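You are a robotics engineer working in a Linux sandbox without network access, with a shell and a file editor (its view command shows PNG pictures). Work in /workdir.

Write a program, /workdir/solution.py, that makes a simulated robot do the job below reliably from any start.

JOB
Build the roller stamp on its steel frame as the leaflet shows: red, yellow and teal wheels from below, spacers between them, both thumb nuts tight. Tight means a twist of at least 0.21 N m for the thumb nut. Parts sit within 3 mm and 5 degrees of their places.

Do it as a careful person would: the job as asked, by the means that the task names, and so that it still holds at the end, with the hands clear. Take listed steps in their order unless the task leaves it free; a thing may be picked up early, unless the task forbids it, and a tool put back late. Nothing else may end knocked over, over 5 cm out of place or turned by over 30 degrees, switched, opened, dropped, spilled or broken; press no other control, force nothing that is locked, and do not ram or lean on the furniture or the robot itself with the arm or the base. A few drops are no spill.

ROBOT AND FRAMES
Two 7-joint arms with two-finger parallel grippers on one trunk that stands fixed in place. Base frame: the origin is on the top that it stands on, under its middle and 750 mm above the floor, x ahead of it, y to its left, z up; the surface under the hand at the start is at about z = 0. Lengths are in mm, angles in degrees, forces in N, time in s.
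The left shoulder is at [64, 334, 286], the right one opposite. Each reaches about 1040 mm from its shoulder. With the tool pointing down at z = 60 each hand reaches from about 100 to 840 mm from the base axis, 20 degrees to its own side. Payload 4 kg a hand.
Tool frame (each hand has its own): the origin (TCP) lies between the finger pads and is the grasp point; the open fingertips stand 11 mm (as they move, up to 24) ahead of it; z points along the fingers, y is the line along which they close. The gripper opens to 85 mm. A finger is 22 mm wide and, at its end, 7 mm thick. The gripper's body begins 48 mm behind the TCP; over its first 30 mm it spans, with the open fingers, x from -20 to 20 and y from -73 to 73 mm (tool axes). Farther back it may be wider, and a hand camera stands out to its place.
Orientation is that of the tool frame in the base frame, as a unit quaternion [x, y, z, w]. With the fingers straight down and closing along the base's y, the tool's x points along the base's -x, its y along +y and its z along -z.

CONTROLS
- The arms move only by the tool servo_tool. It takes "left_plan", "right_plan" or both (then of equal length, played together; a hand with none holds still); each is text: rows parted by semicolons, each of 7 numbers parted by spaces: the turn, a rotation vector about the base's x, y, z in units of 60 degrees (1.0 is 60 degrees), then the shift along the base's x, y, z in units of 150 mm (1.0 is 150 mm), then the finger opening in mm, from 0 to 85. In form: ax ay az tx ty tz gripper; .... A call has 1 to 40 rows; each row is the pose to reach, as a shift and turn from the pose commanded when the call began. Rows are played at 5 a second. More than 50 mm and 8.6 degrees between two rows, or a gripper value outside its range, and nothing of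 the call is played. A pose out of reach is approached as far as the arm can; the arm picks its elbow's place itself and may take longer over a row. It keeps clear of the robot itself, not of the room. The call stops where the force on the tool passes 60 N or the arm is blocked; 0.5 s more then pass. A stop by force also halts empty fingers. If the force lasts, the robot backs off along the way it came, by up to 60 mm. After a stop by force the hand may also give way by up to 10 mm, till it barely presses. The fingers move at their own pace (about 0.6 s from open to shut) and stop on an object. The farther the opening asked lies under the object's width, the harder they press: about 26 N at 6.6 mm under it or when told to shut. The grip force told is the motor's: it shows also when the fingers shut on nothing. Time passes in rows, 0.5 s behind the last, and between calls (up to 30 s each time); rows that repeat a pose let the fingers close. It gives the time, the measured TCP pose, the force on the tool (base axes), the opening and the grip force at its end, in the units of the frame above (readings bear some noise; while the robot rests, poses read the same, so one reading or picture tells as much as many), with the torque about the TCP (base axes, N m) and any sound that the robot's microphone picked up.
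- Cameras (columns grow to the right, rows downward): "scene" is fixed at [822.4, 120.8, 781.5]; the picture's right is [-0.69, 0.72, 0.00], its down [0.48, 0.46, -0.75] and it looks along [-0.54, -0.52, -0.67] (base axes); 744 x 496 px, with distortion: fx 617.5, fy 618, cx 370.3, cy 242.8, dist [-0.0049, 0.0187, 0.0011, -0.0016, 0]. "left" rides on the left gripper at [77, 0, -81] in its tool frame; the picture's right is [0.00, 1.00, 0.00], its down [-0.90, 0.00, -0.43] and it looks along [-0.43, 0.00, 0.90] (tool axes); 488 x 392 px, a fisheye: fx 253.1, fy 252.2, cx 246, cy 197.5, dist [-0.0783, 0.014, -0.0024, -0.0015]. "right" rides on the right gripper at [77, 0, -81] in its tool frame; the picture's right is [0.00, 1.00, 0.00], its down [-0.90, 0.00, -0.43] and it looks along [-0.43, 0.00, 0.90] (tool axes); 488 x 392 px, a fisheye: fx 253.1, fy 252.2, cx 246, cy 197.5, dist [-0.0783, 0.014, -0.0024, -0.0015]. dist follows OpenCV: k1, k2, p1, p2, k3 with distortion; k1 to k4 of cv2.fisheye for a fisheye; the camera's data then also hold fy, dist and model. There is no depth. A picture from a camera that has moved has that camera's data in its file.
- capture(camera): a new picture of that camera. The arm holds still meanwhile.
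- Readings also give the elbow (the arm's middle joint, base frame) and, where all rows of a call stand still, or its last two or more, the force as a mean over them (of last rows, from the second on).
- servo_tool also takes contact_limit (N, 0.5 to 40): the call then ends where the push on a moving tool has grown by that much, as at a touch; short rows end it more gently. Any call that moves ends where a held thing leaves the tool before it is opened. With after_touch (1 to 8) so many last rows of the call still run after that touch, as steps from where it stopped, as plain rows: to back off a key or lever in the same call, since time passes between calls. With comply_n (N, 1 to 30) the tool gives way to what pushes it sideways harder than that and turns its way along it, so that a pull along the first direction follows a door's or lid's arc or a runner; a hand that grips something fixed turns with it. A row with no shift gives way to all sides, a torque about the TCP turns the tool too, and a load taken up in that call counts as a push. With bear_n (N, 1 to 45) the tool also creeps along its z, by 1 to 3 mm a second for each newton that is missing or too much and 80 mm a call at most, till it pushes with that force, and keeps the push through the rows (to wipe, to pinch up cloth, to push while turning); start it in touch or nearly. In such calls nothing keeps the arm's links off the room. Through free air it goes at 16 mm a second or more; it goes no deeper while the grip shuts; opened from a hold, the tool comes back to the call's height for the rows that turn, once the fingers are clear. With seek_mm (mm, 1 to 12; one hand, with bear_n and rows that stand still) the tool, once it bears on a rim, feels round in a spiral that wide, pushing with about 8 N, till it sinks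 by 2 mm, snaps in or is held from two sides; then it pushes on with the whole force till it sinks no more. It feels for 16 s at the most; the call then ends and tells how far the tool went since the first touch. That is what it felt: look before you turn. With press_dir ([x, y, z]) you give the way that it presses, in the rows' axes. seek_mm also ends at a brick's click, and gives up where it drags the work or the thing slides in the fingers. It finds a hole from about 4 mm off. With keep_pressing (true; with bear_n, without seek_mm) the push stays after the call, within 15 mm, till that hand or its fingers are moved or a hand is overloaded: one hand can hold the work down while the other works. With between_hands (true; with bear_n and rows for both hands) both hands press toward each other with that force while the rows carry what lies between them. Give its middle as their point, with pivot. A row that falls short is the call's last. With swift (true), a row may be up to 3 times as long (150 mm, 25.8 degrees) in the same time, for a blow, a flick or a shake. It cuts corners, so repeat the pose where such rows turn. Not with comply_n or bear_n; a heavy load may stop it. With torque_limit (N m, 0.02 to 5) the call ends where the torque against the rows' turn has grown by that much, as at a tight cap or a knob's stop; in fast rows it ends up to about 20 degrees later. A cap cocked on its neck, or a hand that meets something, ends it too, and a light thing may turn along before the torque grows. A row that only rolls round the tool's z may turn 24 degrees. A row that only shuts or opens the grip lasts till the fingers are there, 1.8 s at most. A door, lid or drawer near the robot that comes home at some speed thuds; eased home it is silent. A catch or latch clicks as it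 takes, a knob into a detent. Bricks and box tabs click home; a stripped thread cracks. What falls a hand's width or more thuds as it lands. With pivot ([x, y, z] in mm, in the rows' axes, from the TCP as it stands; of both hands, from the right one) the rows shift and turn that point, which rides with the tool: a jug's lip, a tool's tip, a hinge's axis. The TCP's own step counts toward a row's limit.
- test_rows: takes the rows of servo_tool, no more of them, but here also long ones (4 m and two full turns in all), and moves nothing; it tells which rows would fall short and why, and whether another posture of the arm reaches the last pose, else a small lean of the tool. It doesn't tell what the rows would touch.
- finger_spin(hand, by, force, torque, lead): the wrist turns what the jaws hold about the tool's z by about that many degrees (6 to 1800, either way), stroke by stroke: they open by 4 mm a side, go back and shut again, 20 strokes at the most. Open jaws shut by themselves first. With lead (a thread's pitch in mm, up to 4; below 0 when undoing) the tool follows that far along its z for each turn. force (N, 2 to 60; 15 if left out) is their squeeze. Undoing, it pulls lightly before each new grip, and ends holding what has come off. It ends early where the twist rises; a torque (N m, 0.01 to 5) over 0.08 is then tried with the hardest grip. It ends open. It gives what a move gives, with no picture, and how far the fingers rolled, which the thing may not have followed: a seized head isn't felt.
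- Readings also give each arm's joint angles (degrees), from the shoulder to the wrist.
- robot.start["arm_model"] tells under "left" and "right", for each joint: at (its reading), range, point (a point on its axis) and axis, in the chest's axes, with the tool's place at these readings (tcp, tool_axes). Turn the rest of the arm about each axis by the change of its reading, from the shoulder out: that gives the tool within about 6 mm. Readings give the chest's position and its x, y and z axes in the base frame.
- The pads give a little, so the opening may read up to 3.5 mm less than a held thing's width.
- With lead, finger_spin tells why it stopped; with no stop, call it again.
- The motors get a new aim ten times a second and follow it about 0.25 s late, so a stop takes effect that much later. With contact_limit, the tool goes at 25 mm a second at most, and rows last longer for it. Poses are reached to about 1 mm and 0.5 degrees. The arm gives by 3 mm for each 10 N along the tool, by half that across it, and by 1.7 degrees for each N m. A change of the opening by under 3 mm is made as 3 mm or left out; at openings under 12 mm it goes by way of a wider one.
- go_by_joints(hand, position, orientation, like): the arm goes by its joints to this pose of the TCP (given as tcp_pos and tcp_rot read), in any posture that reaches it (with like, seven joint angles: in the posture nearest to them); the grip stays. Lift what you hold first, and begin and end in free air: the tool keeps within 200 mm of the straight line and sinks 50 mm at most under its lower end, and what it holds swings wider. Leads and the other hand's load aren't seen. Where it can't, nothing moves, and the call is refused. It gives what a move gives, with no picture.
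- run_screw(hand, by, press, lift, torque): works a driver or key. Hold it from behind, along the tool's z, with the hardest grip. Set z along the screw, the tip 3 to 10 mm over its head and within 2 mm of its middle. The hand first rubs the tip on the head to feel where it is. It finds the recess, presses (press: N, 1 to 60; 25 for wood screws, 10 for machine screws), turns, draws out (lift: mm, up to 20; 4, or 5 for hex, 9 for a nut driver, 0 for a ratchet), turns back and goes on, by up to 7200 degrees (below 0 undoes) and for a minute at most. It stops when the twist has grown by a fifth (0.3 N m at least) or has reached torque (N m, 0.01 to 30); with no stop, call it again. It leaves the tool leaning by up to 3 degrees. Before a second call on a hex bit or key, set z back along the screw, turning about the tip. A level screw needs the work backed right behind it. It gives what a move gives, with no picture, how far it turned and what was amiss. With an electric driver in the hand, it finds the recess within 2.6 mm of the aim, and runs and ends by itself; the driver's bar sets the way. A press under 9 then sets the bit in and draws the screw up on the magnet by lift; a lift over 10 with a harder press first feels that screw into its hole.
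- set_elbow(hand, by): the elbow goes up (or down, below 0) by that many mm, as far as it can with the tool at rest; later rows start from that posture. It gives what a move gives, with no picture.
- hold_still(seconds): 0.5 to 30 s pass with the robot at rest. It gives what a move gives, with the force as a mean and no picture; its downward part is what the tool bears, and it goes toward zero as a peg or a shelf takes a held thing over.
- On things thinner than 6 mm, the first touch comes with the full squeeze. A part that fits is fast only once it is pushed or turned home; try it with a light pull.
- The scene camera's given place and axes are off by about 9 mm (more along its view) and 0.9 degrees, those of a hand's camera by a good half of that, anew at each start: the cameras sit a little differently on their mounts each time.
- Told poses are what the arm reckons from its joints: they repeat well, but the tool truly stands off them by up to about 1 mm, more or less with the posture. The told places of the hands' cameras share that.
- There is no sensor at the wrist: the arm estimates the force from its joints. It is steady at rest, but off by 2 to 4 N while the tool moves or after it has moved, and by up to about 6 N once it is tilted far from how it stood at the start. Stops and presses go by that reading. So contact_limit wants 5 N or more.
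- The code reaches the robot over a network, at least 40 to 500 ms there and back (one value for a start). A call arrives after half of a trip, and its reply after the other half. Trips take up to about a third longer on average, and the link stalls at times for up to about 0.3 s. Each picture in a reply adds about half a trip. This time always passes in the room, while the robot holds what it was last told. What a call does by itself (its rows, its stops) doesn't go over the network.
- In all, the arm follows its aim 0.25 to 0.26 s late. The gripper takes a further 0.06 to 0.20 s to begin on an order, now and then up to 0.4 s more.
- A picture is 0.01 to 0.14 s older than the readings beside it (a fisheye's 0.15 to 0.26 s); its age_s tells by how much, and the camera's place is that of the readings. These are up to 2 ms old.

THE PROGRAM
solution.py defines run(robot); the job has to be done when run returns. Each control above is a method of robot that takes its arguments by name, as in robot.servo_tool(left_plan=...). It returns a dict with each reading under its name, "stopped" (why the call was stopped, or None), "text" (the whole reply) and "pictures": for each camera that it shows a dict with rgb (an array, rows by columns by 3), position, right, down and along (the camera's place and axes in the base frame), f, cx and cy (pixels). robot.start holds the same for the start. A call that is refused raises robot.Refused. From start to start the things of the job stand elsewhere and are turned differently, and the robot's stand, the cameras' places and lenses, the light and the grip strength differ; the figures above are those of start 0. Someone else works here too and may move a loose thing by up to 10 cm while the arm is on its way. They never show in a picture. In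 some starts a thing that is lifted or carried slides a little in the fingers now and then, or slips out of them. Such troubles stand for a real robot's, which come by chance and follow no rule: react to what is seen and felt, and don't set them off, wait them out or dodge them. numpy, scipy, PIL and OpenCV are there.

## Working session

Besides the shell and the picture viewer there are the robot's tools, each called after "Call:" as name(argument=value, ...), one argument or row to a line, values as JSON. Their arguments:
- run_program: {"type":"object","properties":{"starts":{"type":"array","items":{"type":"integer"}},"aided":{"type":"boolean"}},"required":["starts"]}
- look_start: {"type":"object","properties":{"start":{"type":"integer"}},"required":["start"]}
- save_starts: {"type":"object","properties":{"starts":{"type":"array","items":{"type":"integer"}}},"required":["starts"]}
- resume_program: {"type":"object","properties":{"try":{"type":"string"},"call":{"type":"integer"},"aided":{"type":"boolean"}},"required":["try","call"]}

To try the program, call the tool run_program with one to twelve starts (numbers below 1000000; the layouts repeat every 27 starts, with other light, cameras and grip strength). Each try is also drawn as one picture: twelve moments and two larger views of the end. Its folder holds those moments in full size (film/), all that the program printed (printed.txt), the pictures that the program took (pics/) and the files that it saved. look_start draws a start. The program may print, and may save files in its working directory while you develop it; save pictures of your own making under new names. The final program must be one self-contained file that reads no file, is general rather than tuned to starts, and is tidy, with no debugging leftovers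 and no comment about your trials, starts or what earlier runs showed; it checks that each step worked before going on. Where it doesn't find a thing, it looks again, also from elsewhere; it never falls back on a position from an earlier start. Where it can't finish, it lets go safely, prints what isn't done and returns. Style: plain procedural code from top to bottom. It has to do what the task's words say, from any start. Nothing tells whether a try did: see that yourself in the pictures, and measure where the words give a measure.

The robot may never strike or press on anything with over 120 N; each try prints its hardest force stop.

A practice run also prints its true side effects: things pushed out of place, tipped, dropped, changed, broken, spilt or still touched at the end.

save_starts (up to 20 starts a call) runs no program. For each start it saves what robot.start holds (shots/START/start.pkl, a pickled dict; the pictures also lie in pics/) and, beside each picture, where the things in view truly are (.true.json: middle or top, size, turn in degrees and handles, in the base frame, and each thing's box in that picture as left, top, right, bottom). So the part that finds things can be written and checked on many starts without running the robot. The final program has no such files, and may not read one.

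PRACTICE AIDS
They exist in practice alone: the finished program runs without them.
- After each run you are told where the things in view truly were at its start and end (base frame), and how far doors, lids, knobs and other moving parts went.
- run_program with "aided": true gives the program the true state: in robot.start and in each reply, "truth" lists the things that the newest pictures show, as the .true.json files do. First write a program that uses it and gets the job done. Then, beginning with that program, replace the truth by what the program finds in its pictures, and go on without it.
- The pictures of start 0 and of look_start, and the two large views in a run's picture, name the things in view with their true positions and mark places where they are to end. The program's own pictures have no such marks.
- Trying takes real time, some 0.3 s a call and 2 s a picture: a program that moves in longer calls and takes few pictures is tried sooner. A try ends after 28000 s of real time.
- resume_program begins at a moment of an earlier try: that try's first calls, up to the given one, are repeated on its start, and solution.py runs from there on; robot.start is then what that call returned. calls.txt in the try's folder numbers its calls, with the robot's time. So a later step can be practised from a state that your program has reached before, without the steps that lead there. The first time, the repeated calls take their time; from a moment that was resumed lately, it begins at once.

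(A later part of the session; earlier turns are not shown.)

```bash
cd /workdir; cat parts/5_move.py
```

```text
# ---------------------------------------------------------------- moving the hands

OVERHEAD = 96.0     # the height from which hands and loads pass over all that lies as it should
RIG = {}            # the robot, its newest reply and view, the height for passing over things, and the building site
HANDS = {hand: {'opening': 85.0, 'held': None, 'grip': None, 'way out': [], 'shunned': []} for hand in SHOULDERS}


class Trouble(Exception):
    """A step went wrong and has to be tried again."""


class Impasse(Exception):
    """A step can't be done."""


def tool_of(hand):
    tool = pose_of(RIG['reply'][hand + '_tcp_pos'])
    tool[:3, :3] = Rotation.from_quat(RIG['reply'][hand + '_tcp_rot']).as_matrix()
    return tool


def width_of(hand):
    return RIG['reply'][hand + '_width']


def down(place, yaw, lean=0.0):
    """A tool pose with the fingers down; leaning raises the camera and points the fingers to its side."""
    return level(*place, yaw) @ pose_of(turn=(0, 180 + lean, 0))


def control(name, **arguments):
    """Runs a control of the robot and gives the reason for which it stopped, if any."""
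    try:
        RIG['reply'] = getattr(RIG['robot'], name)(**arguments)
    except RIG['robot'].Refused as refusal:
        raise Trouble(f'the robot refused a move ({refusal})')
    for hand, state in HANDS.items():
        if state['held'] is not None:
            state['held']['pose'] = tool_of(hand) @ inverse(state['grip'])
    return RIG['reply']['stopped']


def look(hand):
    picture = RIG['robot'].capture(camera=hand)['pictures'][hand]
    RIG['view'] = view_of(picture, hand, tool_of(hand), min(85, max(width_of(hand), 0)))
    return RIG['view']


def plan_of(hand, poses):
    """The rows that take a hand through the poses, as the argument of a control."""
    start, turn, rows = tool_of(hand), np.zeros(3), []
    for pose in poses:
        short = turn_between(start, pose)
        turn = min((short, short - 360 * unit(short)), key=lambda option: np.linalg.norm(option - turn))
        rows.append((*turn / 60, *(pose - start)[:3, 3] / 150, HANDS[hand]['opening']))
    return {hand + '_plan': ';'.join(' '.join(f'{number:.5f}' for number in row) for row in rows)}


def play(hand, poses, **limit):
    """Runs a hand through the poses, and tells whether a touch ended that early where a limit is given."""
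    state = HANDS[hand]
    for first in range(0, len(poses), 24):
        stopped = control('servo_tool', **plan_of(hand, poses[first:first + 24]), **limit)
        if state['held'] is not None and ('left the tool' in (stopped or '') or width_of(hand) < 3):
            forget(state['held'])
            state['held'] = None
            raise Trouble('a part slipped out of the fingers')
        if stopped and limit:
            return True
        if stopped:
            raise Trouble(f'the {hand} arm was stopped')
    shift, turn = offset_of(tool_of(hand), poses[-1])
    short = shift > 6 or turn > 4
    if short and not limit:
        state['shunned'].append(poses[-1])
        raise Trouble(f'the {hand} arm fell short of its aim')
    return short


def set_fingers(hand, opening):
    HANDS[hand]['opening'] = opening
    play(hand, [tool_of(hand)])


def glide(hand, goal, step=30.0, **limit):
    """Moves a hand straight to a pose."""
    start = tool_of(hand)
    shift, turn = offset_of(start, goal)
    shares = np.linspace(0, 1, int(max(shift / step, turn / 7)) + 2)[1:]
    poses = [turned(shifted(start, s * (goal - start)[:3, 3]), s * turn_between(start, goal)) for s in shares]
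    return play(hand, poses + [goal] * (not limit), **limit)


def settle(hand, goal):
    """Brings a hand onto a pose as closely as the arm can."""
    for _ in range(3):
        shift, turn = offset_of(tool_of(hand), goal)
        if shift > 0.35 or turn > 0.4:
            glide(hand, goal)


def feel_to(hand, goal, force):
    """Moves a hand on gently till it arrives or a second touch halts it; gives the distance that is left."""
    left = offset_of(tool_of(hand), goal)[0]
    while glide(hand, goal, step=5, contact_limit=force):
        before, left = left, offset_of(tool_of(hand), goal)[0]
        if left < 1 or before - left < 3:
            return left
    return 0.0


def reach_to(hand, goal):
    """Moves a hand gently to a pose to which the way should be free."""
    if feel_to(hand, goal, 8) > 2:
        HANDS[hand]['shunned'].append(goal)
        raise Trouble(f'the {hand} hand met something on its way')


def forearm_of(bearing, distance, height):
    """The forearm's axes with the elbow up, for a wrist at this place about the shoulder."""
    span = np.hypot(distance, height)
    bend = np.arccos(np.clip((span ** 2 + FOREARM ** 2 - UPPER_ARM ** 2) / (2 * span * FOREARM), -1, 1))
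    pitch = 90 + np.degrees(bend - np.arctan2(height, distance))
    return level(*(distance * heading(bearing) + height * UP), bearing) @ pose_of(turn=(0, pitch, 0))


def posture_of(hand, tool):
    """Bearing, distance and height of the wrist about the shoulder, and the wrist's roll, flex and spin."""
    x, y, height = carried(tool, (0, 0, -WRIST)) - SHOULDERS[hand]
    place = np.degrees(np.arctan2(y, x)), np.hypot(x, y), height
    turn = forearm_of(*place)[:3, :3].T @ tool[:3, :3]
    roll, flex, spin = np.degrees([np.arctan2(turn[1, 2], turn[0, 2]), np.arccos(np.clip(turn[2, 2], -1, 1)),
                                   np.arctan2(turn[2, 1], -turn[2, 0])])
    if abs(roll) > 90:
        roll, flex, spin = wrapped(roll + 180), -flex, spin + 180
    return np.array([*place, roll, flex, spin % 360])


def tool_at(hand, posture):
    roll, flex, spin = posture[3:]
    wrist = shifted(forearm_of(*posture[:3]), SHOULDERS[hand]) @ level(0, 0, 0, roll) @ pose_of(turn=(0, flex, 0))
    return wrist @ level(0, 0, WRIST, spin)


def ease_of(hand, tool):
    """How far a pose is inside the arm's limits: below 0 it is out of reach, and 1 is as good as any."""
    bearing, distance, height, roll, flex, spin = posture_of(hand, tool)
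    span, side = np.hypot(distance, height), 1 if hand == 'right' else -1
    inward, across = side * bearing, side * tool[1, 3] - (470 if hand == 'left' else 90)
    ease = min(1, (span - 250) / 25, (726 - span) / 40, (75 - abs(roll)) / 40, (flex - 6) / 8, (110 - flex) / 15,
               (158 - abs(spin - 180)) / 40, (104 - inward) / 15, (125 + inward) / 15, -across / 40)
    if ease <= 0 or any(np.all(np.less(offset_of(tool, pose), (20, 12))) for pose in HANDS[hand]['shunned']):
        return min(ease, 0)
    obstacles = FIXTURES + RIGHT_ELBOW_ROOM * (hand == 'left')
    return min(ease, (clearance(carried(tool, hand_skin(56)[::3]), obstacles) - 12) / 35)


def strain_of(ease):
    return 1 - ease + 2 * (1 - ease) ** 4


def bulk_of(hand):
    """Points on a hand and on what it holds, in the tool's axes."""
    state = HANDS[hand]
    if state['held'] is None:
        return hand_skin(int(np.clip(width_of(hand), 0, 85)))
    return np.concatenate([hand_skin(int(width_of(hand))), skin_at(state['held'], inverse(state['grip']))])


def aloft(tool, bulk):
    """The pose, raised if need be till these points of the hand pass over everything."""
    return raised(tool, max(0, RIG['overhead'] - carried(tool, bulk)[:, 2].min()))


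def rise(hand):
    while HANDS[hand]['way out']:
        glide(hand, HANDS[hand]['way out'].pop(), step=5)
    goal = aloft(tool_of(hand), bulk_of(hand))
    if offset_of(tool_of(hand), goal)[0] > 2:
        glide(hand, goal, step=20)


def path_to(hand, goal):
    """Poses that lead a raised hand round its shoulder and past the fixtures to a goal, or to the air above it."""
    bulk, poses = bulk_of(hand), [tool_of(hand)]
    start, end = posture_of(hand, poses[0]), posture_of(hand, aloft(goal, bulk))
    spin = 180 + RIG['reply'][hand + '_joint angles'][6] * (1 if hand == 'left' else -1)
    start[5] = spin + wrapped(start[5] - spin)
    bulge = np.outer(np.sin(np.linspace(0, np.pi, 25)) ** 2, (0, 1, 0, 0, 0, 0)) ** 0.25
    routes = [np.linspace(start, end, 25) + bow * bulge for bow in (0, -50, 50, -100, 100)]
    route = max(routes, key=lambda route: min(25, *(clearance(carried(tool_at(hand, posture), bulk[::3]), FIXTURES)
                                                    for posture in route)))
    postures = np.concatenate([np.linspace(a, b, 10, endpoint=False) for a, b in zip(route, route[1:])] + [route[-1:]])
    path = [aloft(tool_at(hand, posture), bulk) for posture in postures]
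    for pose, after in zip(path, path[1:]):
        shift, turn = offset_of(poses[-1], after)
        if shift > 38 or turn > 7:
            poses.append(pose)
    return poses[1:] + path[-1:]


def swing(hand, goal):
    """Takes a hand over everything to a goal, and keeps the right elbow from sinking toward the leaflet."""
    rise(hand)
    poses = path_to(hand, goal)
    outward = hand == 'right' and posture_of(hand, poses[-1])[0] < -65
    for leg in filter(None, (poses[:-8], poses[-8:]) if outward else (poses,)):
        play(hand, leg + leg[-1:] * 2)
        if outward and RIG['reply']['right_elbow'][2] < 540 and abs(RIG['reply']['right_joint angles'][2]) > 25:
            control('set_elbow', hand=hand, by=200)


def within_reach(hand, tool, bulk):
    """Asks the robot whether it can get to this pose and raise the bulk from there; if not, the pose is shunned."""
    poses = path_to(hand, tool)[::-2][::-1] + [tool, aloft(tool, bulk)]
    try:
        reached = 'fall short' not in RIG['robot'].test_rows(**plan_of(hand, poses))['text']
    except RIG['robot'].Refused:
        return True
    if not reached:
        HANDS[hand]['shunned'].append(tool)
    return reached


def other_than(hand):
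    return 'left' if hand == 'right' else 'right'


def rest_pose(hand):
    return down((400, 400, 250), 170) if hand == 'left' else down((250, -730, 260), 100)


def unwind(hand):
    """Takes an empty hand to its place of rest by the joints if its elbow has wandered round."""
    high, goal = raised(aloft(tool_of(hand), bulk_of(hand)), 90), rest_pose(hand)
    if abs(RIG['reply'][hand + '_joint angles'][2]) < 50 or ease_of(hand, high) <= 0:
        return
    bearing, *_, flex, spin = posture_of(hand, goal)
    side = 1 if hand == 'right' else -1
    with suppress(Trouble):
        glide(hand, high)
        control('go_by_joints', hand=hand, position=goal[:3, 3].tolist(),
                orientation=Rotation.from_matrix(goal[:3, :3]).as_quat().tolist(),
                like=[side * bearing, 20, 0, 90, 0, flex, side * (180 - spin)])


def park(hand):
    rise(hand)
    unwind(hand)
    if offset_of(tool_of(hand), rest_pose(hand))[0] > 20:
        swing(hand, rest_pose(hand))


def make_ready(hand, opening):
    """Gives one hand the table to itself, raised and with its fingers at this opening."""
    park(other_than(hand))
    rise(hand)
    unwind(hand)
    set_fingers(hand, opening)


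# ---------------------------------------------------------------- looking over the table

TOUR = {'left': [((240, -110), 0, 320), ((230, -130), 90, 280), ((210, -130), 180, 320), ((240, -300), 170, 260)],
        'right': [((240, -620), 0, 320), ((240, -620), 90, 280), ((220, -620), 180, 320), ((270, -350), 180, 260),
                  ((270, -350), 90, 300)]}


def over(point, yaw, height, slant=0.14):
    """The tool's pose from which its camera looks down on a point, from this height and with this slant."""
    return down(np.array([*point[:2], height - 81]) + (76 - slant * height) * heading(yaw), yaw)


def views_from(hand, tools):
    make_ready(hand, 85)
    views = []
    for tool in tools:
        swing(hand, tool)
        views.append(look(hand))
    return views


def survey(round_number=0):
    """Looks over the whole bench with both hands, each round from other sides, and takes stock."""
    views = []
    for hand, stops in TOUR.items():
        tools = [over(point, yaw + 35 * round_number, height - 25 * round_number) for point, yaw, height in stops]
        views += views_from(hand, [tool for tool in tools if ease_of(hand, tool) > 0])
    if len(BOARDS) < 2:
        find_boards(views)
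    take_stock(views)
    calibrate(BOARDS + [thing for thing in THINGS if thing.get('flat')], views, (4, 3, 3, 2, 2, 1.3, 1.3))


def look_around(point):
    """Looks at a place from three sides and takes stock there."""
    sides = [over(point, yaw, 235, 0.33) for yaw in range(0, 360, 15)]
    options = {hand: [tool for tool in sides if ease_of(hand, tool) > 0.4] for hand in HANDS}
    hand = max(('right', 'left'), key=lambda hand: min(len(options[hand]), 9))
    tools = sorted(options[hand], key=lambda tool: posture_of(hand, tool)[5])
    if len(tools) < 3 or len(BOARDS) < 2:
        return survey()
    take_stock(views_from(hand, [tools[int(share * len(tools))] for share in (0.15, 0.5, 0.85)]))
```

```bash
cd /workdir; cat parts/6_plan.py
```

```text
# ---------------------------------------------------------------- choosing grips and places

MILD = (0, 15, -15, 30, -30)        # leans of the hand
STRONG = (0, 10, -10, 20, -20, 30, -30, 40, 55, -35, -45)


def pinches(width, room, places, yaws=(0,), leans=STRONG, turn=(0, 0, 0), thin=False):
    """Grips on upright lines of a part turned so; a place gives the line and the height of the pads' lowest corner."""
    grips = []
    for rank, place in enumerate(places):
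        for yaw, lean in grid(yaws, leans):
            side, beside = 1 if lean >= 0 else -1, 11 * (1 - abs(lean) / 80)
            if thin and abs(lean) > 10:     # the corner itself has to be near the line
                beside = 5 / np.tan(np.radians(2 * abs(lean)))
            corner = level(*place, yaw) @ pose_of((side * beside, 0, 0), (0, 180 + lean, 0))
            grips.append({'pose': inverse(pose_of(turn=turn)) @ corner @ pose_of((side * 11, 0, -finger_reach(width))),
                          'width': width, 'opening': width + room, 'cost': 0.4 * rank + max(lean / 25, -lean / 15)})
    return grips


def ring_pinches(width, thickness, height):
    """Grips across a ring that lies flat or stands on its edge, and on the faces of one that stands."""
    return pinches(width, 18, [(0, 0, height)], thin=True) \
        + pinches(width, 18, [(0, 0, -8)], (90, 270), MILD, ON_ITS_SIDE) \
        + pinches(thickness, 18, [(0, 0, max(-6, width / 2 - 20))], (0, 180), MILD, ON_ITS_SIDE)


def also_shallow(grips):
    """These grips, and as a last resort each of them less deep."""
    return grips + [dict(grip, pose=grip['pose'] @ pose_of((0, 0, -3.5)), cost=grip['cost'] + 2.1) for grip in grips]


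GRIPS = {
    **{colour + ' wheel': also_shallow(ring_pinches(52, 12, -4.5)) for colour in ('red', 'yellow', 'teal')},
    'spacer': also_shallow(ring_pinches(24, 9, -3)),
    'ink roller': pinches(28, 18, [(0, 0, 6.5)]) + pinches(28, 18, [(0, 0, -9)], (90,), MILD, ON_ITS_SIDE),
    'thumb nut': also_shallow(ring_pinches(29, 14, -5) + pinches(29, 18, [(0, 0, -5.5)], turn=UPSIDE_DOWN, thin=True)),
    'cheek plate': pinches(48, 20, [(0, 0, -10), (18, 0, -10), *[(x, 0, -1.7) for x in (0, 18, -18, 34, -34)]],
                           (0, 180), MILD),
    'handle': pinches(28, 20, [(12, 0, 6.5)], (0, 180), MILD)
    + pinches(64, 12, [(0, 0, 11.5)], (90, 270), (55, -35, -45))
    + pinches(54, 14, [(10, 0, -2), (10, 0, 4)], (0, 180), MILD, ON_ITS_SIDE),
    'frame': pinches(8, 18, [(PIN, 0, 44), (PIN, 0, 54)], range(0, 360, 30), MILD),
}
HOLDS = pinches(26, 28, [(123, 0, 18)], leans=(65, 58))     # on the built-in handle, in the frame's axes
PUSHES = pinches(0, 0, [(-18, y, z) for y in (0, 8, -8) for z in (1.5, 7)], range(0, 360, 90), (0, 20, -20, 40, -40))
WORKROOM = [box((37, 0, 45), (135, 58, 45))]        # what has to be free around the frame, in its axes


def room_at(tool, opening, solids):
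    """The gap between a hand at this pose and the solids; below 0 also if it meets the table or a board."""
    points = carried(tool, hand_skin(int(opening)))
    low = points[points[:, 2] < RIG['overhead']]
    on_board = np.any([covers(board['pose'], low, 2) for board in BOARDS] + [np.zeros(len(low), bool)], 0)
    if np.any(low[:, 2] < 0.7 + BOARD_TOP * on_board):
        return -1.0
    return clearance(low, solids)


def loaded(grip, part):
    """Points on a hand and on a part in this grip, in the tool's axes."""
    return np.concatenate([hand_skin(grip['width']), skin_at(part, inverse(grip['pose']))])


def ease_with(hand, grip, part, tool):
    """The arm's ease at this pose and with the part lifted from there; the fingers have to point down enough."""
    ease = ease_of(hand, tool) if tool[2, 2] < -0.45 else 0
    return min(ease, ease_of(hand, aloft(tool, loaded(grip, part)))) if ease > 0 else 0


def way_in(grip, part, pose):
    """The shift from which a hand gets at a nut under the stamp's overhangs and out again with it; or None."""
    tool, across = pose @ grip['pose'], unit(np.cross(UP, (pose @ grip['pose'])[:3, 1]))
    if part['kind'] != 'thumb nut' or not BUILT:
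        return 0 * UP
    points = np.concatenate([carried(tool, hand_skin(grip['opening'])), skin_at(part, pose)])
    swept = (points[points[:, 2] < 60] + np.arange(10, 60, 12)[:, None, None] * UP).reshape(-1, 3)
    shifts = [0 * UP] + [length * across + 4 * UP for length in (10, -10, 18, -18, 26, -26)]
    return next((shift for shift in shifts if clearance(swept + shift, solids_of(*known('frame'))) > 3), None)


def cost_to_pick(hand, grip, part, pose, ignored=()):
    """What speaks against taking a part that lies at this pose with this grip; infinite if it can't be done."""
    tool = pose @ grip['pose']
    ease, others = ease_with(hand, grip, part, tool), solids_of(*all_but(part, *ignored))
    if ease <= 0 or room_at(tool, grip['width'], others) < 2:
        return np.inf
    own = placed(form_of(part)['solids'], pose)
    room = min(room_at(tool, grip['opening'], others), room_at(raised(tool, 15), grip['opening'], others),
               4 * room_at(tool, grip['opening'], own))
    if room < 3 or way_in(grip, part, pose) is None:
        return np.inf
    unseen = hidden(skin_at(part, pose)[::4], carried(raised(tool, 25), CAMERA), others).mean()
    return strain_of(ease) + max(0, 1 - room / 14) + max(0, -tool[2, 0]) * 2 + 5 * unseen ** 2


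def release_height(tool, width, part, most):
    """How far above its place a part has to be let go for the hand to stay clear, or None if that is too far."""
    others = solids_of(*all_but(part))
    for height in (0, 1, 2, 4, 6, 9, 12, 15):
        if height <= most and all(room_at(raised(tool, height + up), width + wider, others) > 2.2
                                  for up, wider in ((0, 10), (0, 0), (15, 10))):
            return height
    return None


def cost_to_place(hand, grip, part, pose, most):
    """What speaks against setting a part at this pose with this grip, from so high above it at the most."""
    tool = pose @ grip['pose']
    ease = ease_with(hand, grip, part, tool)
    height = release_height(tool, grip['width'], part, most) if ease > 0 else None
    if height is None:
        return np.inf
    room = room_at(raised(tool, height + 6), grip['width'] + 10, solids_of(*all_but(part)))
    return strain_of(ease) + height / 20 + max(0, 1 - room / 8) + max(0, -tool[2, 0]) * 2


def cheapest(cost_of, pose, part):
    """The lowest cost among the poses in which a part looks as it does at this one, and that pose."""
    return min(((cost_of(pose @ twin), pose @ twin) for twin in form_of(part)['twins']), key=lambda pair: pair[0])


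def ways_to_pick(part, pose, ignored=()):
    """Yields each hand and grip that can take a part at this pose, the simplest grips first."""
    for grip in sorted(GRIPS[part['kind']], key=lambda grip: grip['cost']):
        for hand in ('right', 'left'):
            cost, start = cheapest(lambda twin: cost_to_pick(hand, grip, part, twin, ignored), pose, part)
            if cost < np.inf:
                yield {'hand': hand, 'grip': grip, 'start': start, 'cost': grip['cost'] + cost}


def best_move(part, picks, goal, most):
    """Of the ways to pick a part, the best that can also set it at the goal, or None."""
    best = {'cost': np.inf}
    for pick in picks:
        if pick['grip']['cost'] + 0.5 >= best['cost']:
            break
        if pick['cost'] < best['cost']:
            cost, end = cheapest(lambda twin: cost_to_place(pick['hand'], pick['grip'], part, twin, most), goal, part)
            best = min(best, dict(pick, goal=end, cost=pick['cost'] + cost), key=lambda move: move['cost'])
    return best if best['cost'] < np.inf else None


def workroom():
    return placed(WORKROOM, RIG['site']) if 'site' in RIG else []


def awkwardness(pose):
    """How far a place is off the middle of the bench or too close to the right arm's column."""
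    return abs(pose[0, 3] - 270) / 6 + max(0, 290 - np.hypot(*(pose[:2, 3] - SHOULDERS['right'][:2]))) / 2


def free_spots(part, way):
    """Poses in which a part rests in this way on free, even ground: the best ones, then a choice of the others."""
    shape, spots = form_of(part), []
    solids = solids_of(*all_but(part)) + workroom() + FIXTURES
    yaws = [0] if shape['round'] and abs(way['pose'][2, 2]) > 0.5 else range(0, 360, 30)
    for x, y, yaw in grid(np.arange(150, 370, 24), np.arange(-760, 40, 24), yaws):
        pose = level(x, y, 0, yaw) @ way['pose']
        skin = carried(pose, shape['skin'][::3])
        on_board = any(covers(board['pose'], skin, -5).all() for board in BOARDS)
        even = on_board or not any(covers(board['pose'], skin, 8).any() for board in BOARDS)
        if even and np.all(skin[:, :2] < BENCH[1] - (30, 40)):
            room = clearance(skin + on_board * BOARD_TOP * UP, solids)
            if room > 16:
                cost = apart(pose, part['pose']) / 8 - min(room, 50) + awkwardness(pose)
                spots.append((cost, raised(pose, on_board * BOARD_TOP)))
    spots = [pose for _, pose in sorted(spots, key=lambda spot: spot[0])]
    return spots[:70] + spots[70::len(spots) // 80 + 1]


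def move_home(part, pose, seat):
    """The best move of a part from this pose onto its post, with a grip that is sure enough for that; or None."""
    picks = takewhile(lambda pick: pick['grip']['cost'] <= 2, ways_to_pick(part, pose))
    return best_move(part, picks, seat, 15)


def move_to_spot(part, picks, spots, count, onward=lambda spot: {'cost': 0}):
    """The best of the first so many moves to one of the spots, together with the move onward from there; or None."""
    moves = []
    for spot in spots if picks else ():
        move = best_move(part, picks, spot, 1)
        after = move and onward(spot)
        if after:
            moves.append(dict(move, cost=move['cost'] + after['cost'] + 0.02 * len(moves)))
        if len(moves) == count:
            break
    return min(moves, key=lambda move: move['cost'], default=None)


def move_aside(part, picks, seat=None):
    """A move that stands a part where it gets to its seat, or lays it where it can be stood up, or into the open."""
    standing, *lying = (free_spots(part, way) for way in form_of(part)['rests'])

    def home_from(spot):
        return move_home(part, spot, seat) if seat is not None else {'cost': 0}

    def upright_from(spot):
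        return move_to_spot(part, list(ways_to_pick(part, spot)), standing[:40], 10)

    moves = [move_to_spot(part, picks, standing, 16, home_from)]
    if lying and (moves[0] is None or moves[0]['cost'] > 5.5):
        moves.append(move_to_spot(part, picks, lying[0], 12, upright_from))
    for spots in (standing, *lying) if not any(moves) else ():
        moves.append(move_to_spot(part, picks, [spot for spot in spots if apart(spot, part['pose']) > 60], 4))
    return min(filter(None, moves), key=lambda move: move['cost'], default=None)


def push_aside(part):
    """A hand and the poses between which its shut fingers slide a part farther into the open; or None."""
    skin, others = skin_at(part), solids_of(*all_but(part))
    walls, options = others + FIXTURES + solids_of(*BOARDS) * int(skin[:, 2].min() < 5), []
    gap = min(3, clearance(skin, walls) - 2)
    for length, angle in grid((35, 60, 100), np.arange(0, 360, 10)):
        swept = skin + np.linspace(0, length, 12)[:, None, None] * heading(angle)
        end = shifted(part['pose'], length * heading(angle))
        if clearance(swept.reshape(-1, 3), walls) > gap and np.all(end[:2, 3] < BENCH[1] - 35):
            room = np.minimum(distances(swept[-1], walls), 35).mean()
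            options.append((length / 30 + awkwardness(end) / 4 - room, length, angle))
    for _, length, angle in sorted(options):
        line = level(*skin[:, :2].mean(0), 0, angle)
        x, y, z = carried(inverse(line), skin).T
        rear = x[np.abs(y) < 12].min()
        behind = line @ pose_of((rear, 0, max(0, z[(np.abs(y) < 12) & (x < rear + 14)].min())))
        for push in sorted(PUSHES, key=lambda push: push['cost']):
            start = behind @ push['pose']
            path = [shifted(start, s * heading(angle)) for s in np.linspace(0, length + 10, 8)]
            free = all(room_at(raised(tool, up), 0, others) > 2 for up in (0, 25, 50) for tool in path)
            for hand in ('right', 'left') if free and room_at(start, 0, solids_of(part)) > 1 else ():
                if all(ease_of(hand, tool) > 0.1 for tool in (raised(start, 25), start, path[-1])):
                    return hand, start, path[-1]
    return None


def in_the_way(site):
    room = placed(WORKROOM, site)
    return [thing for thing in all_but(*known('frame'), *known('rails')) if clearance(skin_at(thing), room) < 0]


def choose_site():
    """Where to build: on the bare table in reach of both hands, with few things to clear away."""
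    options = []
    for x, y, yaw in grid(np.arange(325, 366, 10), np.arange(-420, -279, 7), np.arange(60, 121, 10)):
        site = level(x, y, 0, yaw)
        base = carried(site, grid(np.linspace(-72, 72, 9), (-24, 24), (0,)))
        axle = down(carried(site, (AXLE, 0, 30)), 180)
        if ease_of('right', axle) > 0.35 and not any(covers(board['pose'], base, 9).any() for board in BOARDS):
            blockers = sum(30 if thing['kind'] in GRIPS else 500 for thing in in_the_way(site))
            options.append((blockers + abs(x - 325) + abs(y + 340) / 2 + abs(yaw - 90) * 1.2, len(options), site))
    if not options:
        raise Trouble('there is no room to build')
    return min(options)[2]
```

```bash
cd /workdir; cat parts/7_job.py
```

```text
# ---------------------------------------------------------------- taking and placing parts

def let_go(hand):
    HANDS[hand]['held'] = None
    set_fingers(hand, min(85, width_of(hand) + 12))


def close_on(part, move):
    """Grips a part as planned; tells False if the plan doesn't hold, as when the part has been moved."""
    hand, grip = move['hand'], move['grip']
    make_ready(hand, grip['opening'])
    if not all(within_reach(hand, move[end] @ grip['pose'], loaded(grip, part)) for end in ('start', 'goal')):
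        return False
    part['pose'] = move['start']
    swing(hand, part['pose'] @ grip['pose'])
    lowest = carried(part['pose'] @ grip['pose'], hand_skin(grip['opening']))[:, 2].min()
    for height in (skin_at(part)[:, 2].max() + 9 - lowest, 0):
        views = [look(hand)]
        screened = height == 0 and len(visible_edges(views[0], part, solids_of(*neighbours(part)))[0]) < 35
        if not follow(part, views) and not screened:
            HANDS[hand]['shunned'].append(part['pose'] @ grip['pose'])
            raise Trouble(f"the {part['kind']} is not to be seen where it was")
        (shift, turn), aside = offset_of(part['pose'], move['start']), way_in(grip, part, part['pose'])
        if shift > 5 or turn > 5 or aside is None or notice_moves(part, views):
            return False
        entry = shifted(part['pose'] @ grip['pose'], aside)
        settle(hand, raised(entry, tool_of(hand)[2, 3] - entry[2, 3]))
        reach_to(hand, raised(entry, height))
    if aside.any():
        HANDS[hand]['way out'].append(entry)
        reach_to(hand, shifted(entry, -aside))
    set_fingers(hand, 0)
    if abs(width_of(hand) - grip['width'] + 1) > 3:
        raise Trouble(f"the fingers missed the {part['kind']}")
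    return True


def take(part, move):
    """Grips a part, sees how it sits between the fingers while it still rests, and lifts it."""
    hand = move['hand']
    if not close_on(part, move):
        return False
    fit([part], [look(hand)], FLAT, (6, 4, 2.5, 1.3))
    tool = tool_of(hand)
    HANDS[hand].update(held=part, grip=inverse(part['pose']) @ tool, origin=part['pose'])
    try:
        rise(hand)
    except Trouble:
        HANDS[hand]['shunned'].append(tool)
        if HANDS[hand]['held'] is not None:
            feel_to(hand, tool, 7)
            let_go(hand)
        raise
    return True


def measure_grip(hand, view):
    """Checks how the held part sits between the fingers, where it may have slid; tells whether it was seen."""
    part, tool = HANDS[hand]['held'], tool_of(hand)
    axes = tool[:3, :3]
    firm = fitted(part, [view], (6, 1, 0, 0, 0, 0), (4, 2.5, 1.3), axes=axes)
    if offset_of(firm['pose'], part['pose'])[0] < 1.4 and firm['match'] > 0.6 * part['match']:
        HANDS[hand]['grip'] = inverse((firm['pose'] + part['pose']) / 2) @ tool
        return True
    pads = tool @ pose_of((0, 0, finger_reach(width_of(hand)) - 6))
    in_pads = inverse(pads) @ part['pose']

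    def refit(trial, reaches):
        trial = fitted(trial, [view], (6, 0, 6, 0, 9, 0), reaches, (part,), axes)
        slide = offset_of(trial['pose'] @ inverse(in_pads), raised(pads, -3))[0]
        return dict(trial, quality=trial['quality'] * np.interp(slide, (6, 14), (1, 0)))

    poses = [raised(pads @ pose_of((x, 0, 0), (0, pitch, 0)) @ in_pads, -drop)
             for x, drop, pitch in grid((-2, 2), (0, 4, 8), (-20, -10, 0, 10, 20))]
    slid = refit(best_of([refit(dict(part, pose=pose), (5, 3)) for pose in poses]), (3, 2, 1.3))
    seen = slid if slid['quality'] > 1.2 * firm['quality'] else firm
    if seen['quality'] > 0.7 * SURE:
        part.update(seen)
        HANDS[hand]['grip'] = inverse(seen['pose']) @ tool
    return seen['quality'] > 0.7 * SURE


def put_down(hand, goal):
    """Sets the held part on the table or a board."""
    part = HANDS[hand]['held']
    swing(hand, goal @ HANDS[hand]['grip'])
    view = look(hand)
    measure_grip(hand, view)
    if notice_moves(part, [masked(view, solids_of(part))]):
        raise Trouble(f"something has been moved near the place for the {part['kind']}")
    tool = goal @ HANDS[hand]['grip']
    swing(hand, tool)
    feel_to(hand, raised(tool, -1), 14)
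    let_go(hand)
    part.update(pose=goal, flat=True)
    views = [look(hand)]
    rise(hand)
    if not follow(part, views + [look(hand)]):
        raise Trouble(f"the {part['kind']} did not stay where it was put")


def lookouts(hand, tool, frame):
    """Two poses near the given one, well apart, that show much of the frame and keep the load off the table's edge."""
    bulk, here, options = bulk_of(hand), tool_of(hand), []
    for angle, distance in grid(np.arange(0, 360, 30), (35, 55)):
        pose = aloft(shifted(tool, distance * heading(angle)), bulk)
        if ease_of(hand, pose) > 0:
            view = dict(RIG['view'], told=pose @ inverse(here) @ RIG['view']['told'])
            load = placed(form_of(HANDS[hand]['held'])['solids'], pose @ inverse(HANDS[hand]['grip']))
            points = visible_edges(view, frame, load)[0]
            steep = unit(camera_of(view)[:3, 3] - points)[:, 2]
            safety = min(1, 1 - distance * heading(angle)[0] / 80)
            options.append((safety * np.sum(steep ** 2 * (1 + points[:, 2] / 20)), len(options), pose))
    poses = [pose for _, _, pose in sorted(options, reverse=True)] or [tool]
    return [pose for pose in poses if apart(pose, poses[0]) > 55][:1] + poses[:1]


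def work_down(hand, goal):
    """Leads a held part down its post, and wiggles it where it catches on the step below the thread."""
    for _ in range(3):
        if tool_of(hand)[2, 3] > goal[2, 3] + 1:
            glide(hand, goal, step=5, contact_limit=12)
        if tool_of(hand)[2, 3] < goal[2, 3] + 1.3:
            return
        pressing = raised(goal, max(0, tool_of(hand)[2, 3] - goal[2, 3] - 2.5))
        ring = [turned(shifted(pressing, nudge), nudge[1] * UP) for nudge in circle(1.7, count=8)]
        play(hand, [pressing] + ring + ring[:1] + [pressing] * 2)


def thread_on(hand, step, twin, spread):
    """Brings the held part over its post and down it as far as the hand may go; tells whether it went on."""
    part, frame = HANDS[hand]['held'], known('frame')[0]
    views, seen = [], False
    for pose in lookouts(hand, seat_of(step) @ twin @ HANDS[hand]['grip'], frame):
        swing(hand, pose)
        view = look(hand)
        seen |= measure_grip(hand, view)
        views.append(masked(view, solids_of(part)))
    if not seen or not follow(frame, views, (part,)):
        raise Trouble(f'the {step[0]} or the frame is not to be seen')
    notice_moves(frame, views, (part,))
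    seat = seat_of(step) @ twin
    tool = seat @ HANDS[hand]['grip']
    height = release_height(tool, width_of(hand), part, 15)
    if height is None or ease_of(hand, tool) < -0.2:
        raise Trouble(f'the {step[0]} sits badly in the fingers')
    travel = step[3] - skin_at(part, seat)[:, 2].min()
    swing(hand, tool)
    for nudge in [0 * UP, *circle(spread, count=6)]:
        entry = shifted(tool, nudge + travel * UP)
        settle(hand, raised(entry, 4))
        glide(hand, raised(entry, -min(10, travel - height)), step=2, contact_limit=5)
        if entry[2, 3] - tool_of(hand)[2, 3] > min(6, travel - height - 2):
            work_down(hand, shifted(tool, nudge + height * UP))
            return True
    return False


def mount(part, move, step):
    """Puts a held part on its post and looks where it has come to rest."""
    hand, frame = move['hand'], known('frame')[0]
    twin = inverse(seat_of(step)) @ move['goal']
    if not any(thread_on(hand, step, twin, spread) for spread in (1.6, 1.1, 2.4)):
        raise Trouble(f'the {step[0]} does not go onto its post')
    let_go(hand)
    part.update(pose=seat_of(step), flat=True)
    views = [look(hand)]
    rise(hand)
    views.append(look(hand))
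    if step[0] != 'cheek plate':        # the plate hides the frame from above
        follow(frame, views)
    if not follow(part, views):
        raise Trouble(f'the {step[0]} is not to be seen on its post')


def look_for(kinds):
    """Surveys the bench, from other sides each time, while something of these kinds is missing."""
    for round_number in range(3):
        if set(kinds) & set(missing()):
            survey(round_number)
    return True


def find(kind):
    if not known(kind):
        look_for([kind])
    if not known(kind):
        raise Impasse(f'there is no {kind} to be seen')
    return known(kind)


def push_free(part):
    """Slides a part that no hand can take out into the open, and looks where it has got to."""
    push = push_aside(part)
    if push is None:
        raise Trouble(f"no hand can take the {part['kind']}")
    hand, start, end = push
    make_ready(hand, 0)
    swing(hand, start)
    reach_to(hand, start)
    glide(hand, end, step=5, contact_limit=15)
    glide(hand, shifted(tool_of(hand), 4 * unit((start - end)[:3, 3])))
    forget(part)
    look_around(end[:3, 3] + 30 * unit((end - start)[:3, 3]))


def set_aside(part, final=None):
    """Stands a part on a free spot, or else first clears away a part that hinders taking it, or pushes it free."""
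    move = move_aside(part, list(ways_to_pick(part, part['pose'])), final)
    if move is not None:
        if take(part, move):
            put_down(move['hand'], move['goal'])
        return
    for other in sorted(neighbours(part), key=lambda other: apart(other['pose'], part['pose'])):
        if other['kind'] in GRIPS and other['kind'] != 'frame' and any(ways_to_pick(part, part['pose'], (other,))):
            move = move_aside(other, list(ways_to_pick(other, other['pose'])))
            if move is not None and take(other, move):
                return put_down(move['hand'], move['goal'])
    push_free(part)


def empty_hands():
    """Sets down or lets go what the hands hold, and raises them."""
    for hand in ('right', 'left'):
        state, part = HANDS[hand], HANDS[hand]['held']
        if part is not None:
            rise(hand)
            grip = {'pose': state['grip'], 'width': int(width_of(hand)), 'cost': 0}
            move = move_aside(part, [{'hand': hand, 'grip': grip, 'cost': 0}])
            put_down(hand, move['goal'] if move else state['origin'])
        elif state['opening'] == 0:
            let_go(hand)
        rise(hand)


def recover():
    """Empties the hands and looks at the place where the work went wrong."""
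    place = min((tool_of(hand)[:3, 3] for hand in HANDS), key=lambda point: point[2])
    empty_hands()
    RIG['overhead'] = OVERHEAD + 40
    look_around(place)


def work_at(task, *arguments):
    """Repeats a task till it tells that it is done, recovering from what goes wrong."""
    upset, patience = False, 40
    while patience > 0:
        patience -= 1
        try:
            if upset:
                recover()
            upset = False
            RIG['overhead'] = max([OVERHEAD] + [skin_at(thing)[:, 2].max() + 9 for thing in THINGS])
            if task(*arguments):
                return
        except Trouble as trouble:
            print('Trying again:', trouble)
            upset, patience = True, patience - 2
    raise Impasse('it keeps going wrong')


# ---------------------------------------------------------------- the job

def prepare_site():
    """Clears room in reach of both hands and stands the frame there."""
    frame = find('frame')[0]
    RIG['site'] = site = choose_site()
    for blocker in in_the_way(site):
        if blocker['kind'] in GRIPS:
            step = next(step for step in STEPS if step[0] == blocker['kind'])
            set_aside(blocker, site @ pose_of((step[1], 0, step[2])))
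            return False
    shift, turn = offset_of(frame['pose'], site)
    if shift < 12 and turn < 8:
        return True
    picks = list(ways_to_pick(frame, frame['pose']))
    for share in (1, 0.6):
        move = best_move(frame, picks, turned(site, (1 - share) * turn_between(site, frame['pose'])), 1)
        if move is not None:
            if take(frame, move):
                put_down(move['hand'], move['goal'])
            return False
    set_aside(frame)
    return False


def seated(part, step):
    seat = seat_of(step)
    pose = twin_near(part, seat)
    turn = turn_between(seat, pose)
    square = np.hypot(*turn[:2]) < (4 if form_of(part)['round'] else 1.8) and abs(turn[2]) < 4
    return square and apart(pose, seat) < 2.5 and -4 < pose[2, 3] - seat[2, 3] < 3


def add_part(step):
    """Brings the step's part onto the frame, by way of a free spot where one grip can't do it."""
    find('frame')
    part = min(find(step[0]), key=lambda part: apart(part['pose'], seat_of(step)))
    if seated(part, step):
        forget(part)
        BUILT.append(list(step))
        FORMS['frame'] = assembly_form(BUILT)
        return True
    move = move_home(part, part['pose'], seat_of(step)) if part['flat'] else None
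    if move is None:
        set_aside(part, seat_of(step))
    elif take(part, move):
        mount(part, move, step)
    return False


def see_nut(step, views):
    """Measures where a nut is on its post."""
    if not follow(known('frame')[0], views):
        raise Trouble('the stamp is not where it was')
    FORMS['frame'] = assembly_form([other for other in BUILT if other is not step])
    nut = on_post((*step[:2], NUT_HOME, step[3]), views)
    if nut['quality'] >= SURE:
        step[2] = nut['pose'][2, 3]
    FORMS['frame'] = assembly_form(BUILT)
    if nut['quality'] < SURE:
        raise Trouble('a thumb nut is not to be seen on its post')
    return nut['pose'][:3, 3]


def screw_down(step, twists):
    """Spins a nut with the right hand till it is down on the cheek plate and has taken the first of the twists."""
    grip, views = GRIPS['thumb nut'][0], []
    unwind('right')
    set_fingers('right', grip['opening'])
    for _ in range(8):
        bearing = posture_of('right', down(seat_of(step)[:3, 3], 0))[0]
        swing('right', level(*seat_of(step)[:3, 3], bearing + 312) @ raised(grip['pose'], 15))
        place = see_nut(step, views + [look('right')])
        tool = level(*place[:2], max(step[2], NUT_HOME) + 1, bearing + 312) @ grip['pose']
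        settle('right', raised(tool, 18))
        reach_to('right', tool)
        settle('right', tool)
        home = step[2] < NUT_HOME + 1.5
        stopped = control('finger_spin', hand='right', by=400 if home else 1800, lead=PITCH, torque=twists[0]) or ''
        HANDS['right']['opening'] = width_of('right')
        set_fingers('right', grip['opening'])
        views = [look('right')]
        rise('right')
        if 'torque asked for' in stopped:
            see_nut(step, views + [look('right')])
            if step[2] < NUT_HOME + 1.5:
                return
        elif 'strokes slip' in stopped and len(twists) > 1:
            twists.pop(0)
    raise Trouble('a thumb nut does not come tight')


def tighten_nuts(twists):
    """Holds the stamp by its handle with the left hand and tightens both nuts, then each of them once more."""
    frame = find('frame')[0]
    others = solids_of(*all_but(frame))
    holds = [grip for grip in HOLDS if room_at(frame['pose'] @ grip['pose'], grip['opening'], others) > 3]
    if not holds:
        raise Trouble('the left hand has no room to hold the handle')
    if not close_on(frame, {'hand': 'left', 'grip': holds[0], 'start': frame['pose'], 'goal': frame['pose']}):
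        return False
    for step in BUILT[-2:] * 2:
        screw_down(step, twists)
    park('right')
    set_fingers('left', holds[0]['opening'])
    park('left')
    return True


def withdraw():
    """Sets down what the hands hold and takes them away from the work."""
    try:
        empty_hands()
        for hand in HANDS:
            park(hand)
    except Trouble as trouble:
        print('The hands could not be taken away:', trouble)


def run(robot):
    RIG.update(robot=robot, reply=robot.start, overhead=OVERHEAD)
    to_do = [('find the parts', look_for, KIT), ('stand the frame in reach of both hands', prepare_site),
             *[('put on the ' + step[0], add_part, step) for step in STEPS],
             ('tighten the thumb nuts', tighten_nuts, list(TWISTS))]
    try:
        while to_do:
            work_at(*to_do[0][1:])
            to_do.pop(0)
        print('The roller stamp is built and both thumb nuts are tight.')
    except Impasse as impasse:
        print(f'Giving up, as {impasse}. Not done:', ', '.join(task[0] for task in to_do))
    withdraw()
```

```bash
cd /workdir; dev/mk; wc -l solution.py; cat dev/tail.py | head -150; cat dev/ev
```

```text
1928 solution.py


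# ======== development only
import time as _time, pickle as _pickle
_log = open('log.txt', 'w'); _T0 = _time.time(); _TRUTH = {}
np.set_printoptions(suppress=True, linewidth=220, precision=1)
_print = print
def log(*a):
    _log.write('%4d %5.0f ' % (_N[0], RIG['reply']['time_s']) + ' '.join(str(x) for x in a) + '\n'); _log.flush()
def print(*a):
    log('PRINT', *a); 'Trying again' in a[0] or _print(str(a[0])[:90])
_N = [0]
def yaw_of(pose):
    return np.degrees(np.arctan2(pose[1, 0], pose[0, 0]))
def tilt_of(pose):
    return np.degrees(np.arccos(min(1, abs(pose[2, 2]))))
_TRUE={'frame':'roller frame','red wheel':'red pattern','yellow wheel':'yellow pattern','teal wheel':'teal pattern','blue wheel':'blue pattern','spacer':'spacer','ink roller':'ink roller','handle':'roller handle','cheek plate':'cheek plate','thumb nut':'thumb nut','board':' board','rails':'zzz'}
def _err(item):
    c = carried(item['pose'], {'frame': (0, 0, 39), 'handle': (39, 0, 0)}.get(item['kind'], (0, 0, 0)))
    ts = [t for t in _TRUTH.get('now', []) if _TRUE[item['kind']] in t['name'] and 'centre' in t]
    if not ts: return ''
    t = min(ts, key=lambda t: np.linalg.norm(c - t['centre'])); e = c - t['centre']
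    dy = wrapped(yaw_of(item['pose']) - t.get('yaw', 0)) if item['kind'] in ('frame', 'handle', 'cheek plate') else 0
    return 'ERR %s dyaw %.1f tilt %.0f/%s' % (e.round(1), dy, tilt_of(item['pose']), t.get('tilt'))
def _d(item):
    return '%s %s yaw %.1f tilt %.1f q %.2f m %.2f n %d %s' % (item['kind'], item['pose'][:3, 3].round(1), yaw_of(item['pose']), tilt_of(item['pose']), item.get('quality', 0), item.get('match', 0), item.get('shown', 0), '' if item.get('flat') else 'LEANS')
class _Spy:
    def __init__(self, robot): self._r = robot; self.start = robot.start; self.Refused = robot.Refused
    def __getattr__(self, name):
        def call(**kw):
            r = getattr(self._r, name)(**kw); _N[0] += 1
            if name == 'capture':
                if 'truth' in r: _TRUTH['now'] = r['truth']
            elif name != 'test_rows':
                h = kw.get('hand') or ('left' if 'left_plan' in kw else 'right')
                extra = [l for l in r['text'].split('\n') if not l.startswith(('left_', 'right_', 'chest', 'time_s', 'head pan', 'left joints', 'right joints', 'stopped'))]
                if r['stopped'] or extra or name != 'servo_tool' or _VERBOSE:
                    log('   .', name, h, {k: v for k, v in kw.items() if 'plan' not in k and k != 'hand'}, r[h + '_tcp_pos'], 'F', r[h + '_force'], 'w', r[h + '_width'], 'Q', np.round(r[h + '_joint angles']).astype(int).tolist(), (r['stopped'] or '')[:90].replace('the force on the tool changed', 'touch'), ' | '.join(extra)[:200])
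            return r
        return call
_VERBOSE = False
def _wrap(name, before=None, after=None):
    f = globals()[name]
    def g(*a, **k):
        if before: before(*a, **k)
        t = _time.process_time(); r = f(*a, **k); t = _time.process_time() - t
        if after: after(r, *a, **k)
        if t > 8: log('   slow', name, round(t))
        return r
    globals()[name] = g
def _mv(m):
    if not m: return None
    return '%s cost %.2f grip %.2f w %d pick %s place %s at %s' % (m['hand'], m['cost'], m['grip']['cost'], m['grip']['width'], posture_of(m['hand'], m['start'] @ m['grip']['pose']).round(0) if 'start' in m else '', posture_of(m['hand'], m['goal'] @ m['grip']['pose']).round(0), m['goal'][:3, 3].round(0))
_wrap('follow', after=lambda r, t, v, *a: log('  follow', r, len(v), _d(t), _err(t)))
_wrap('take', before=lambda p, m: log('TAKE', p['kind'], _mv(m)), after=lambda r, p, m: log('  took', r, width_of(m['hand']), (inverse(HANDS[m['hand']]['grip'])[:3, 3] - inverse(m['grip']['pose'])[:3, 3]).round(1) if r else ''))
_wrap('measure_grip', before=lambda h, v: _TRUTH.update(grip=HANDS[h]['grip']), after=lambda r, h, v: log('  grip', r, (inverse(HANDS[h]['grip'])[:3, 3] - inverse(_TRUTH['grip'])[:3, 3]).round(1), turn_between(inverse(_TRUTH['grip']), inverse(HANDS[h]['grip'])).round(1), _err(HANDS[h]['held'])))
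_wrap('thread_on', after=lambda r, h, s, t, *a: log('  thread', r, HANDS[h]['held']['pose'][:3, 3].round(1), 'seat', seat_of(s)[:3, 3].round(1)))
_wrap('put_down', before=lambda h, g: log('PUT', h, g[:3, 3].round(0), round(yaw_of(g))))
_wrap('survey', after=lambda r, *a: (log('SURVEY missing', missing(), [round(float(b['match']), 2) for b in BOARDS], [np.r_[MOUNTS[h][:3, 3], turn_between(np.eye(4), MOUNTS[h])].round(1).tolist() for h in MOUNTS]), [log('     ', _d(t)) for t in THINGS if t['kind'] != 'rails' and (t['quality'] < 0.52 or not t['flat'])]))
_wrap('look_around', before=lambda p: log('AROUND', np.round(p)), after=lambda r, p: log('  missing', missing()))
_wrap('choose_site', after=lambda r: log('SITE', r[:3, 3], round(yaw_of(r))))
_wrap('within_reach', after=lambda r, h, t, b: r or log('  UNREACHABLE', h, t[:3, 3].round(), posture_of(h, t).round()))
_wrap('see_nut', after=lambda r, s, v: log('  nut', s[1], r.round(1), 'post', seat_of(s)[:2, 3].round(1), _err({'kind': 'thumb nut', 'pose': pose_of(r)})))
def _firm(h, v):
    p = HANDS[h]['held']; f = fitted(p, [v], (6, 1, 0, 0, 0, 0), (4, 2.5, 1.3), axes=tool_of(h)[:3, :3]); log('  firm %.2f m %.2f / %.2f' % (offset_of(f['pose'], p['pose'])[0], f['match'], p['match']))
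_wrap('measure_grip', before=_firm)
_wrap('notice_moves', after=lambda r, p, v, *a: r and log('  NOTICED', [(t['kind'], _err(t)) for t in neighbours(p) if t['kind'] != 'rails']))
_wrap('work_down', before=lambda h, g: _TRUTH.update(n=_N[0]), after=lambda r, h, g: log('  worked', _N[0] - _TRUTH['n'], round(tool_of(h)[2, 3] - g[2, 3], 1)))
_wrap('push_aside', after=lambda r, p: log('PUSH', p['kind'], r and (r[0], r[1][:3, 3].round(), r[2][:3, 3].round())))
_wrap('move_aside'); _wrap('best_move')
def _save(tag):
    _pickle.dump(dict(THINGS=THINGS, BOARDS=BOARDS, BUILT=BUILT, MOUNTS=MOUNTS, HANDS=HANDS, frame=FORMS['frame'], site=RIG.get('site'), reply={k: v for k, v in RIG['reply'].items() if k != 'pictures'}), open('state_%03d.pkl' % _N[0], 'wb'))
_wrap('work_at', before=lambda t, *a: (log('==== WORK', t.__name__, str(a)[:40]), _save(t.__name__)))
_wrap('look', after=lambda r, h: _save('look'))
_CH = {'left': -1, 'done': Counter()}
def _arm(r, p, m):
    if '_CHAOS' not in globals() or not r: return
    rnd = _CH.setdefault('rnd', np.random.default_rng(int(abs(RIG['robot'].start['left_tcp_pos'][0]) * 10 + abs(RIG['robot'].start['pictures']['scene']['position'][0]) * 1000) + _CHAOS.get('seed', 0)))
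    key = (p['kind'], len(BUILT)); _CH['left'] = -1
    if _CH['done'][key] or rnd.random() > _CHAOS.get(p['kind'], _CHAOS['*']): return
    _CH['done'][key] += 1; _CH['left'] = int(rnd.choice(4, p=_CHAOS['where']))
    if _CH['left'] == 0: _drop(m['hand'])
def _drop(h):
    p = HANDS[h]['held']; log('DROP', p['kind'], _CH['left'], p['pose'][:3, 3].round()); _CH['left'] = -1
    HANDS[h]['opening'] = min(85, max(width_of(h) + 5, 15)); control('servo_tool', **plan_of(h, [tool_of(h)]))
    HANDS[h]['opening'] = 0; control('servo_tool', **plan_of(h, [tool_of(h)]))
    forget(p); HANDS[h]['held'] = None
    raise Trouble('a part slipped out of the fingers')
_wrap('take', after=_arm)
_swing = swing
def swing(h, goal):
    if HANDS[h]['held'] is not None and _CH['left'] == 1:
        poses = path_to(h, goal)[:22]; k = int(_CH['rnd'].random() * len(poses)); rows = plan_of(h, poses[:k + 4])[h + '_plan'].split(';')
        rows = [r if i < k else r.rsplit(' ', 1)[0] + ' %.1f' % min(85, width_of(h) + 5) for i, r in enumerate(rows)]
        control('servo_tool', **{h + '_plan': ';'.join(rows)}); _drop(h)
    _swing(h, goal)
    if HANDS[h]['held'] is not None and _CH['left'] > 1:
        if _CH['left'] == 2 or _CH.get('second'): _CH['second'] = False; _drop(h)
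        _CH['second'] = True
_wrap('search_tumbled', after=lambda r, k, v: log('  tumbled', r and _d(r), r and _err(r)))
_run = run
def run(robot):
    try:
        if '_RESUMES' in globals():
            import base64, zlib
            _, _CALL, _RESUME = min(_RESUMES, key=lambda r: abs(r[0] - robot.start['time_s']))
            s = _pickle.loads(zlib.decompress(base64.b64decode(_RESUME)))
            THINGS[:] = s['THINGS']; BOARDS[:] = s['BOARDS']; BUILT[:] = s['BUILT']; MOUNTS.update(s['MOUNTS']); [HANDS[h].update(s['HANDS'][h], shunned=[]) for h in HANDS]; FORMS['frame'] = assembly_form(BUILT); _N[0] = _CALL
            if s['site'] is not None: RIG['site'] = s['site']
            w = work_at; skip = [(2 + len(BUILT)) if s['site'] is not None else 1]
            def later(*a):
                skip[0] -= 1
                if skip[0] < 0: w(*a)
            globals()['work_at'] = later
        _run(_Spy(robot))
    except Exception:
        import traceback; log(traceback.format_exc()); _print(traceback.format_exc()[-300:])
    log('END real', round(_time.time() - _T0), 'cpu', round(_time.process_time()))
#!/usr/bin/env python3
# dev/ev RUN... : one line of notable events per run
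import sys,re,numpy as np
for run in sys.argv[1:]:
    out=[];cur=''
    for l in open('/workdir/runs/%s/log.txt'%run):
        w=l.split()
        if len(w)<3: continue
        n=w[0]
        if w[2]=='TAKE':
            cur=re.match(r'.*TAKE (.*) (left|right) cost (\S+)',l); c=float(cur.group(3)); cur=cur.group(1).split()[-1 if 'wheel' not in cur.group(1) else 0]+cur.group(2)[0].upper()
            if c>6: out.append('%s:%s cost%.1f'%(n,cur,c))
        elif w[2]=='DROP': out.append('%s:DROP%s'%(n,re.search(r' (\d) \[',l[12:]).group(1)))
        elif w[2]=='tumbled' and w[3]!='None': out.append('%s:tumbled %s'%(n,re.search(r'tilt \S+ q \S+',l).group(0)))
        elif w[2]=='PUT': out.append('%s:put %s'%(n,cur))
        elif w[2]=='grip':
            a=re.findall(r'\[([^\]]*)\]',l); s,t=[np.array(x.split(),float) for x in a[:2]]
            e=np.array(a[2].split(),float) if len(a)>2 else np.zeros(3)
            if w[3]!='True': out.append('%s:LOST %s'%(n,cur))
            elif np.linalg.norm(s)>1.6 or np.linalg.norm(t)>2: out.append('%s:slid %s %.1f/%.1f/%.0f°'%(n,cur,s[0],s[2],t[1]))
            if np.linalg.norm(e)>3 and w[3]=='True': out.append('%s:GRIPERR %s'%(n,e))
        elif w[2]=='thread' and w[3]=='False': out.append('%s:NOTHREAD %s'%(n,cur))
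        elif w[2]=='took' and w[3]=='False': out.append('%s:replan %s'%(n,cur))
        elif w[2] in('PUSH','NOTICED','UNREACHABLE'): out.append('%s:%s'%(n,w[2]))
        elif w[2]=='SURVEY' and ('missing []' not in l or n!='22'): out.append('%s:SURVEY %s'%(n,re.search(r'\[[^\]]*\]',l).group(0)))
        elif w[2]=='follow' and 'ERR' in l and w[3]=='True':
            e=np.array(re.search(r'ERR \[([^\]]*)\]',l).group(1).split(),float)
            if np.linalg.norm(e)>3.2 and 'frame' not in l or np.linalg.norm(e)>5: out.append('%s:ERR %s %s'%(n,w[5],e))
        elif w[2]=='PRINT' and 'built' not in l: out.append('%s:!%s(%s)'%(n,' '.join(w[3:]).replace('Trying again: ','').replace('a part slipped out of the fingers','slip')[:70],cur))
        elif 'hardest' in l and 'hardest' not in ' '.join(out): out.append('%s:%s'%(n,l[l.index('hardest'):].strip()))
        elif w[2]=='END': out.append(' '.join(w[3:]))
        elif 'Traceback' in l: out.append('CRASH')
    l='; '.join(out); l=re.sub(r'; \d+:!slip\((\w+)\)',r'(\1)',l); l=re.sub(r'!Giving up, as (.*?)\. Not done[^;]*',r'GAVE UP \1',l).replace('is not to be seen where it was','unseen')
    out=[];seen={}
    for x in l.split('; '):
        k=re.sub(r'[\d. -]+','',x); seen[k]=seen.get(k,0)+1
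        if 'DROP' in x or seen[k]<=2: out.append(x)
    l='; '.join(out); l=re.sub(r'\d+:DROP\d\(\w+\); (?=\d+:DROP|real)','.',l)
    print(run.split('start')[1],'|',l)
```

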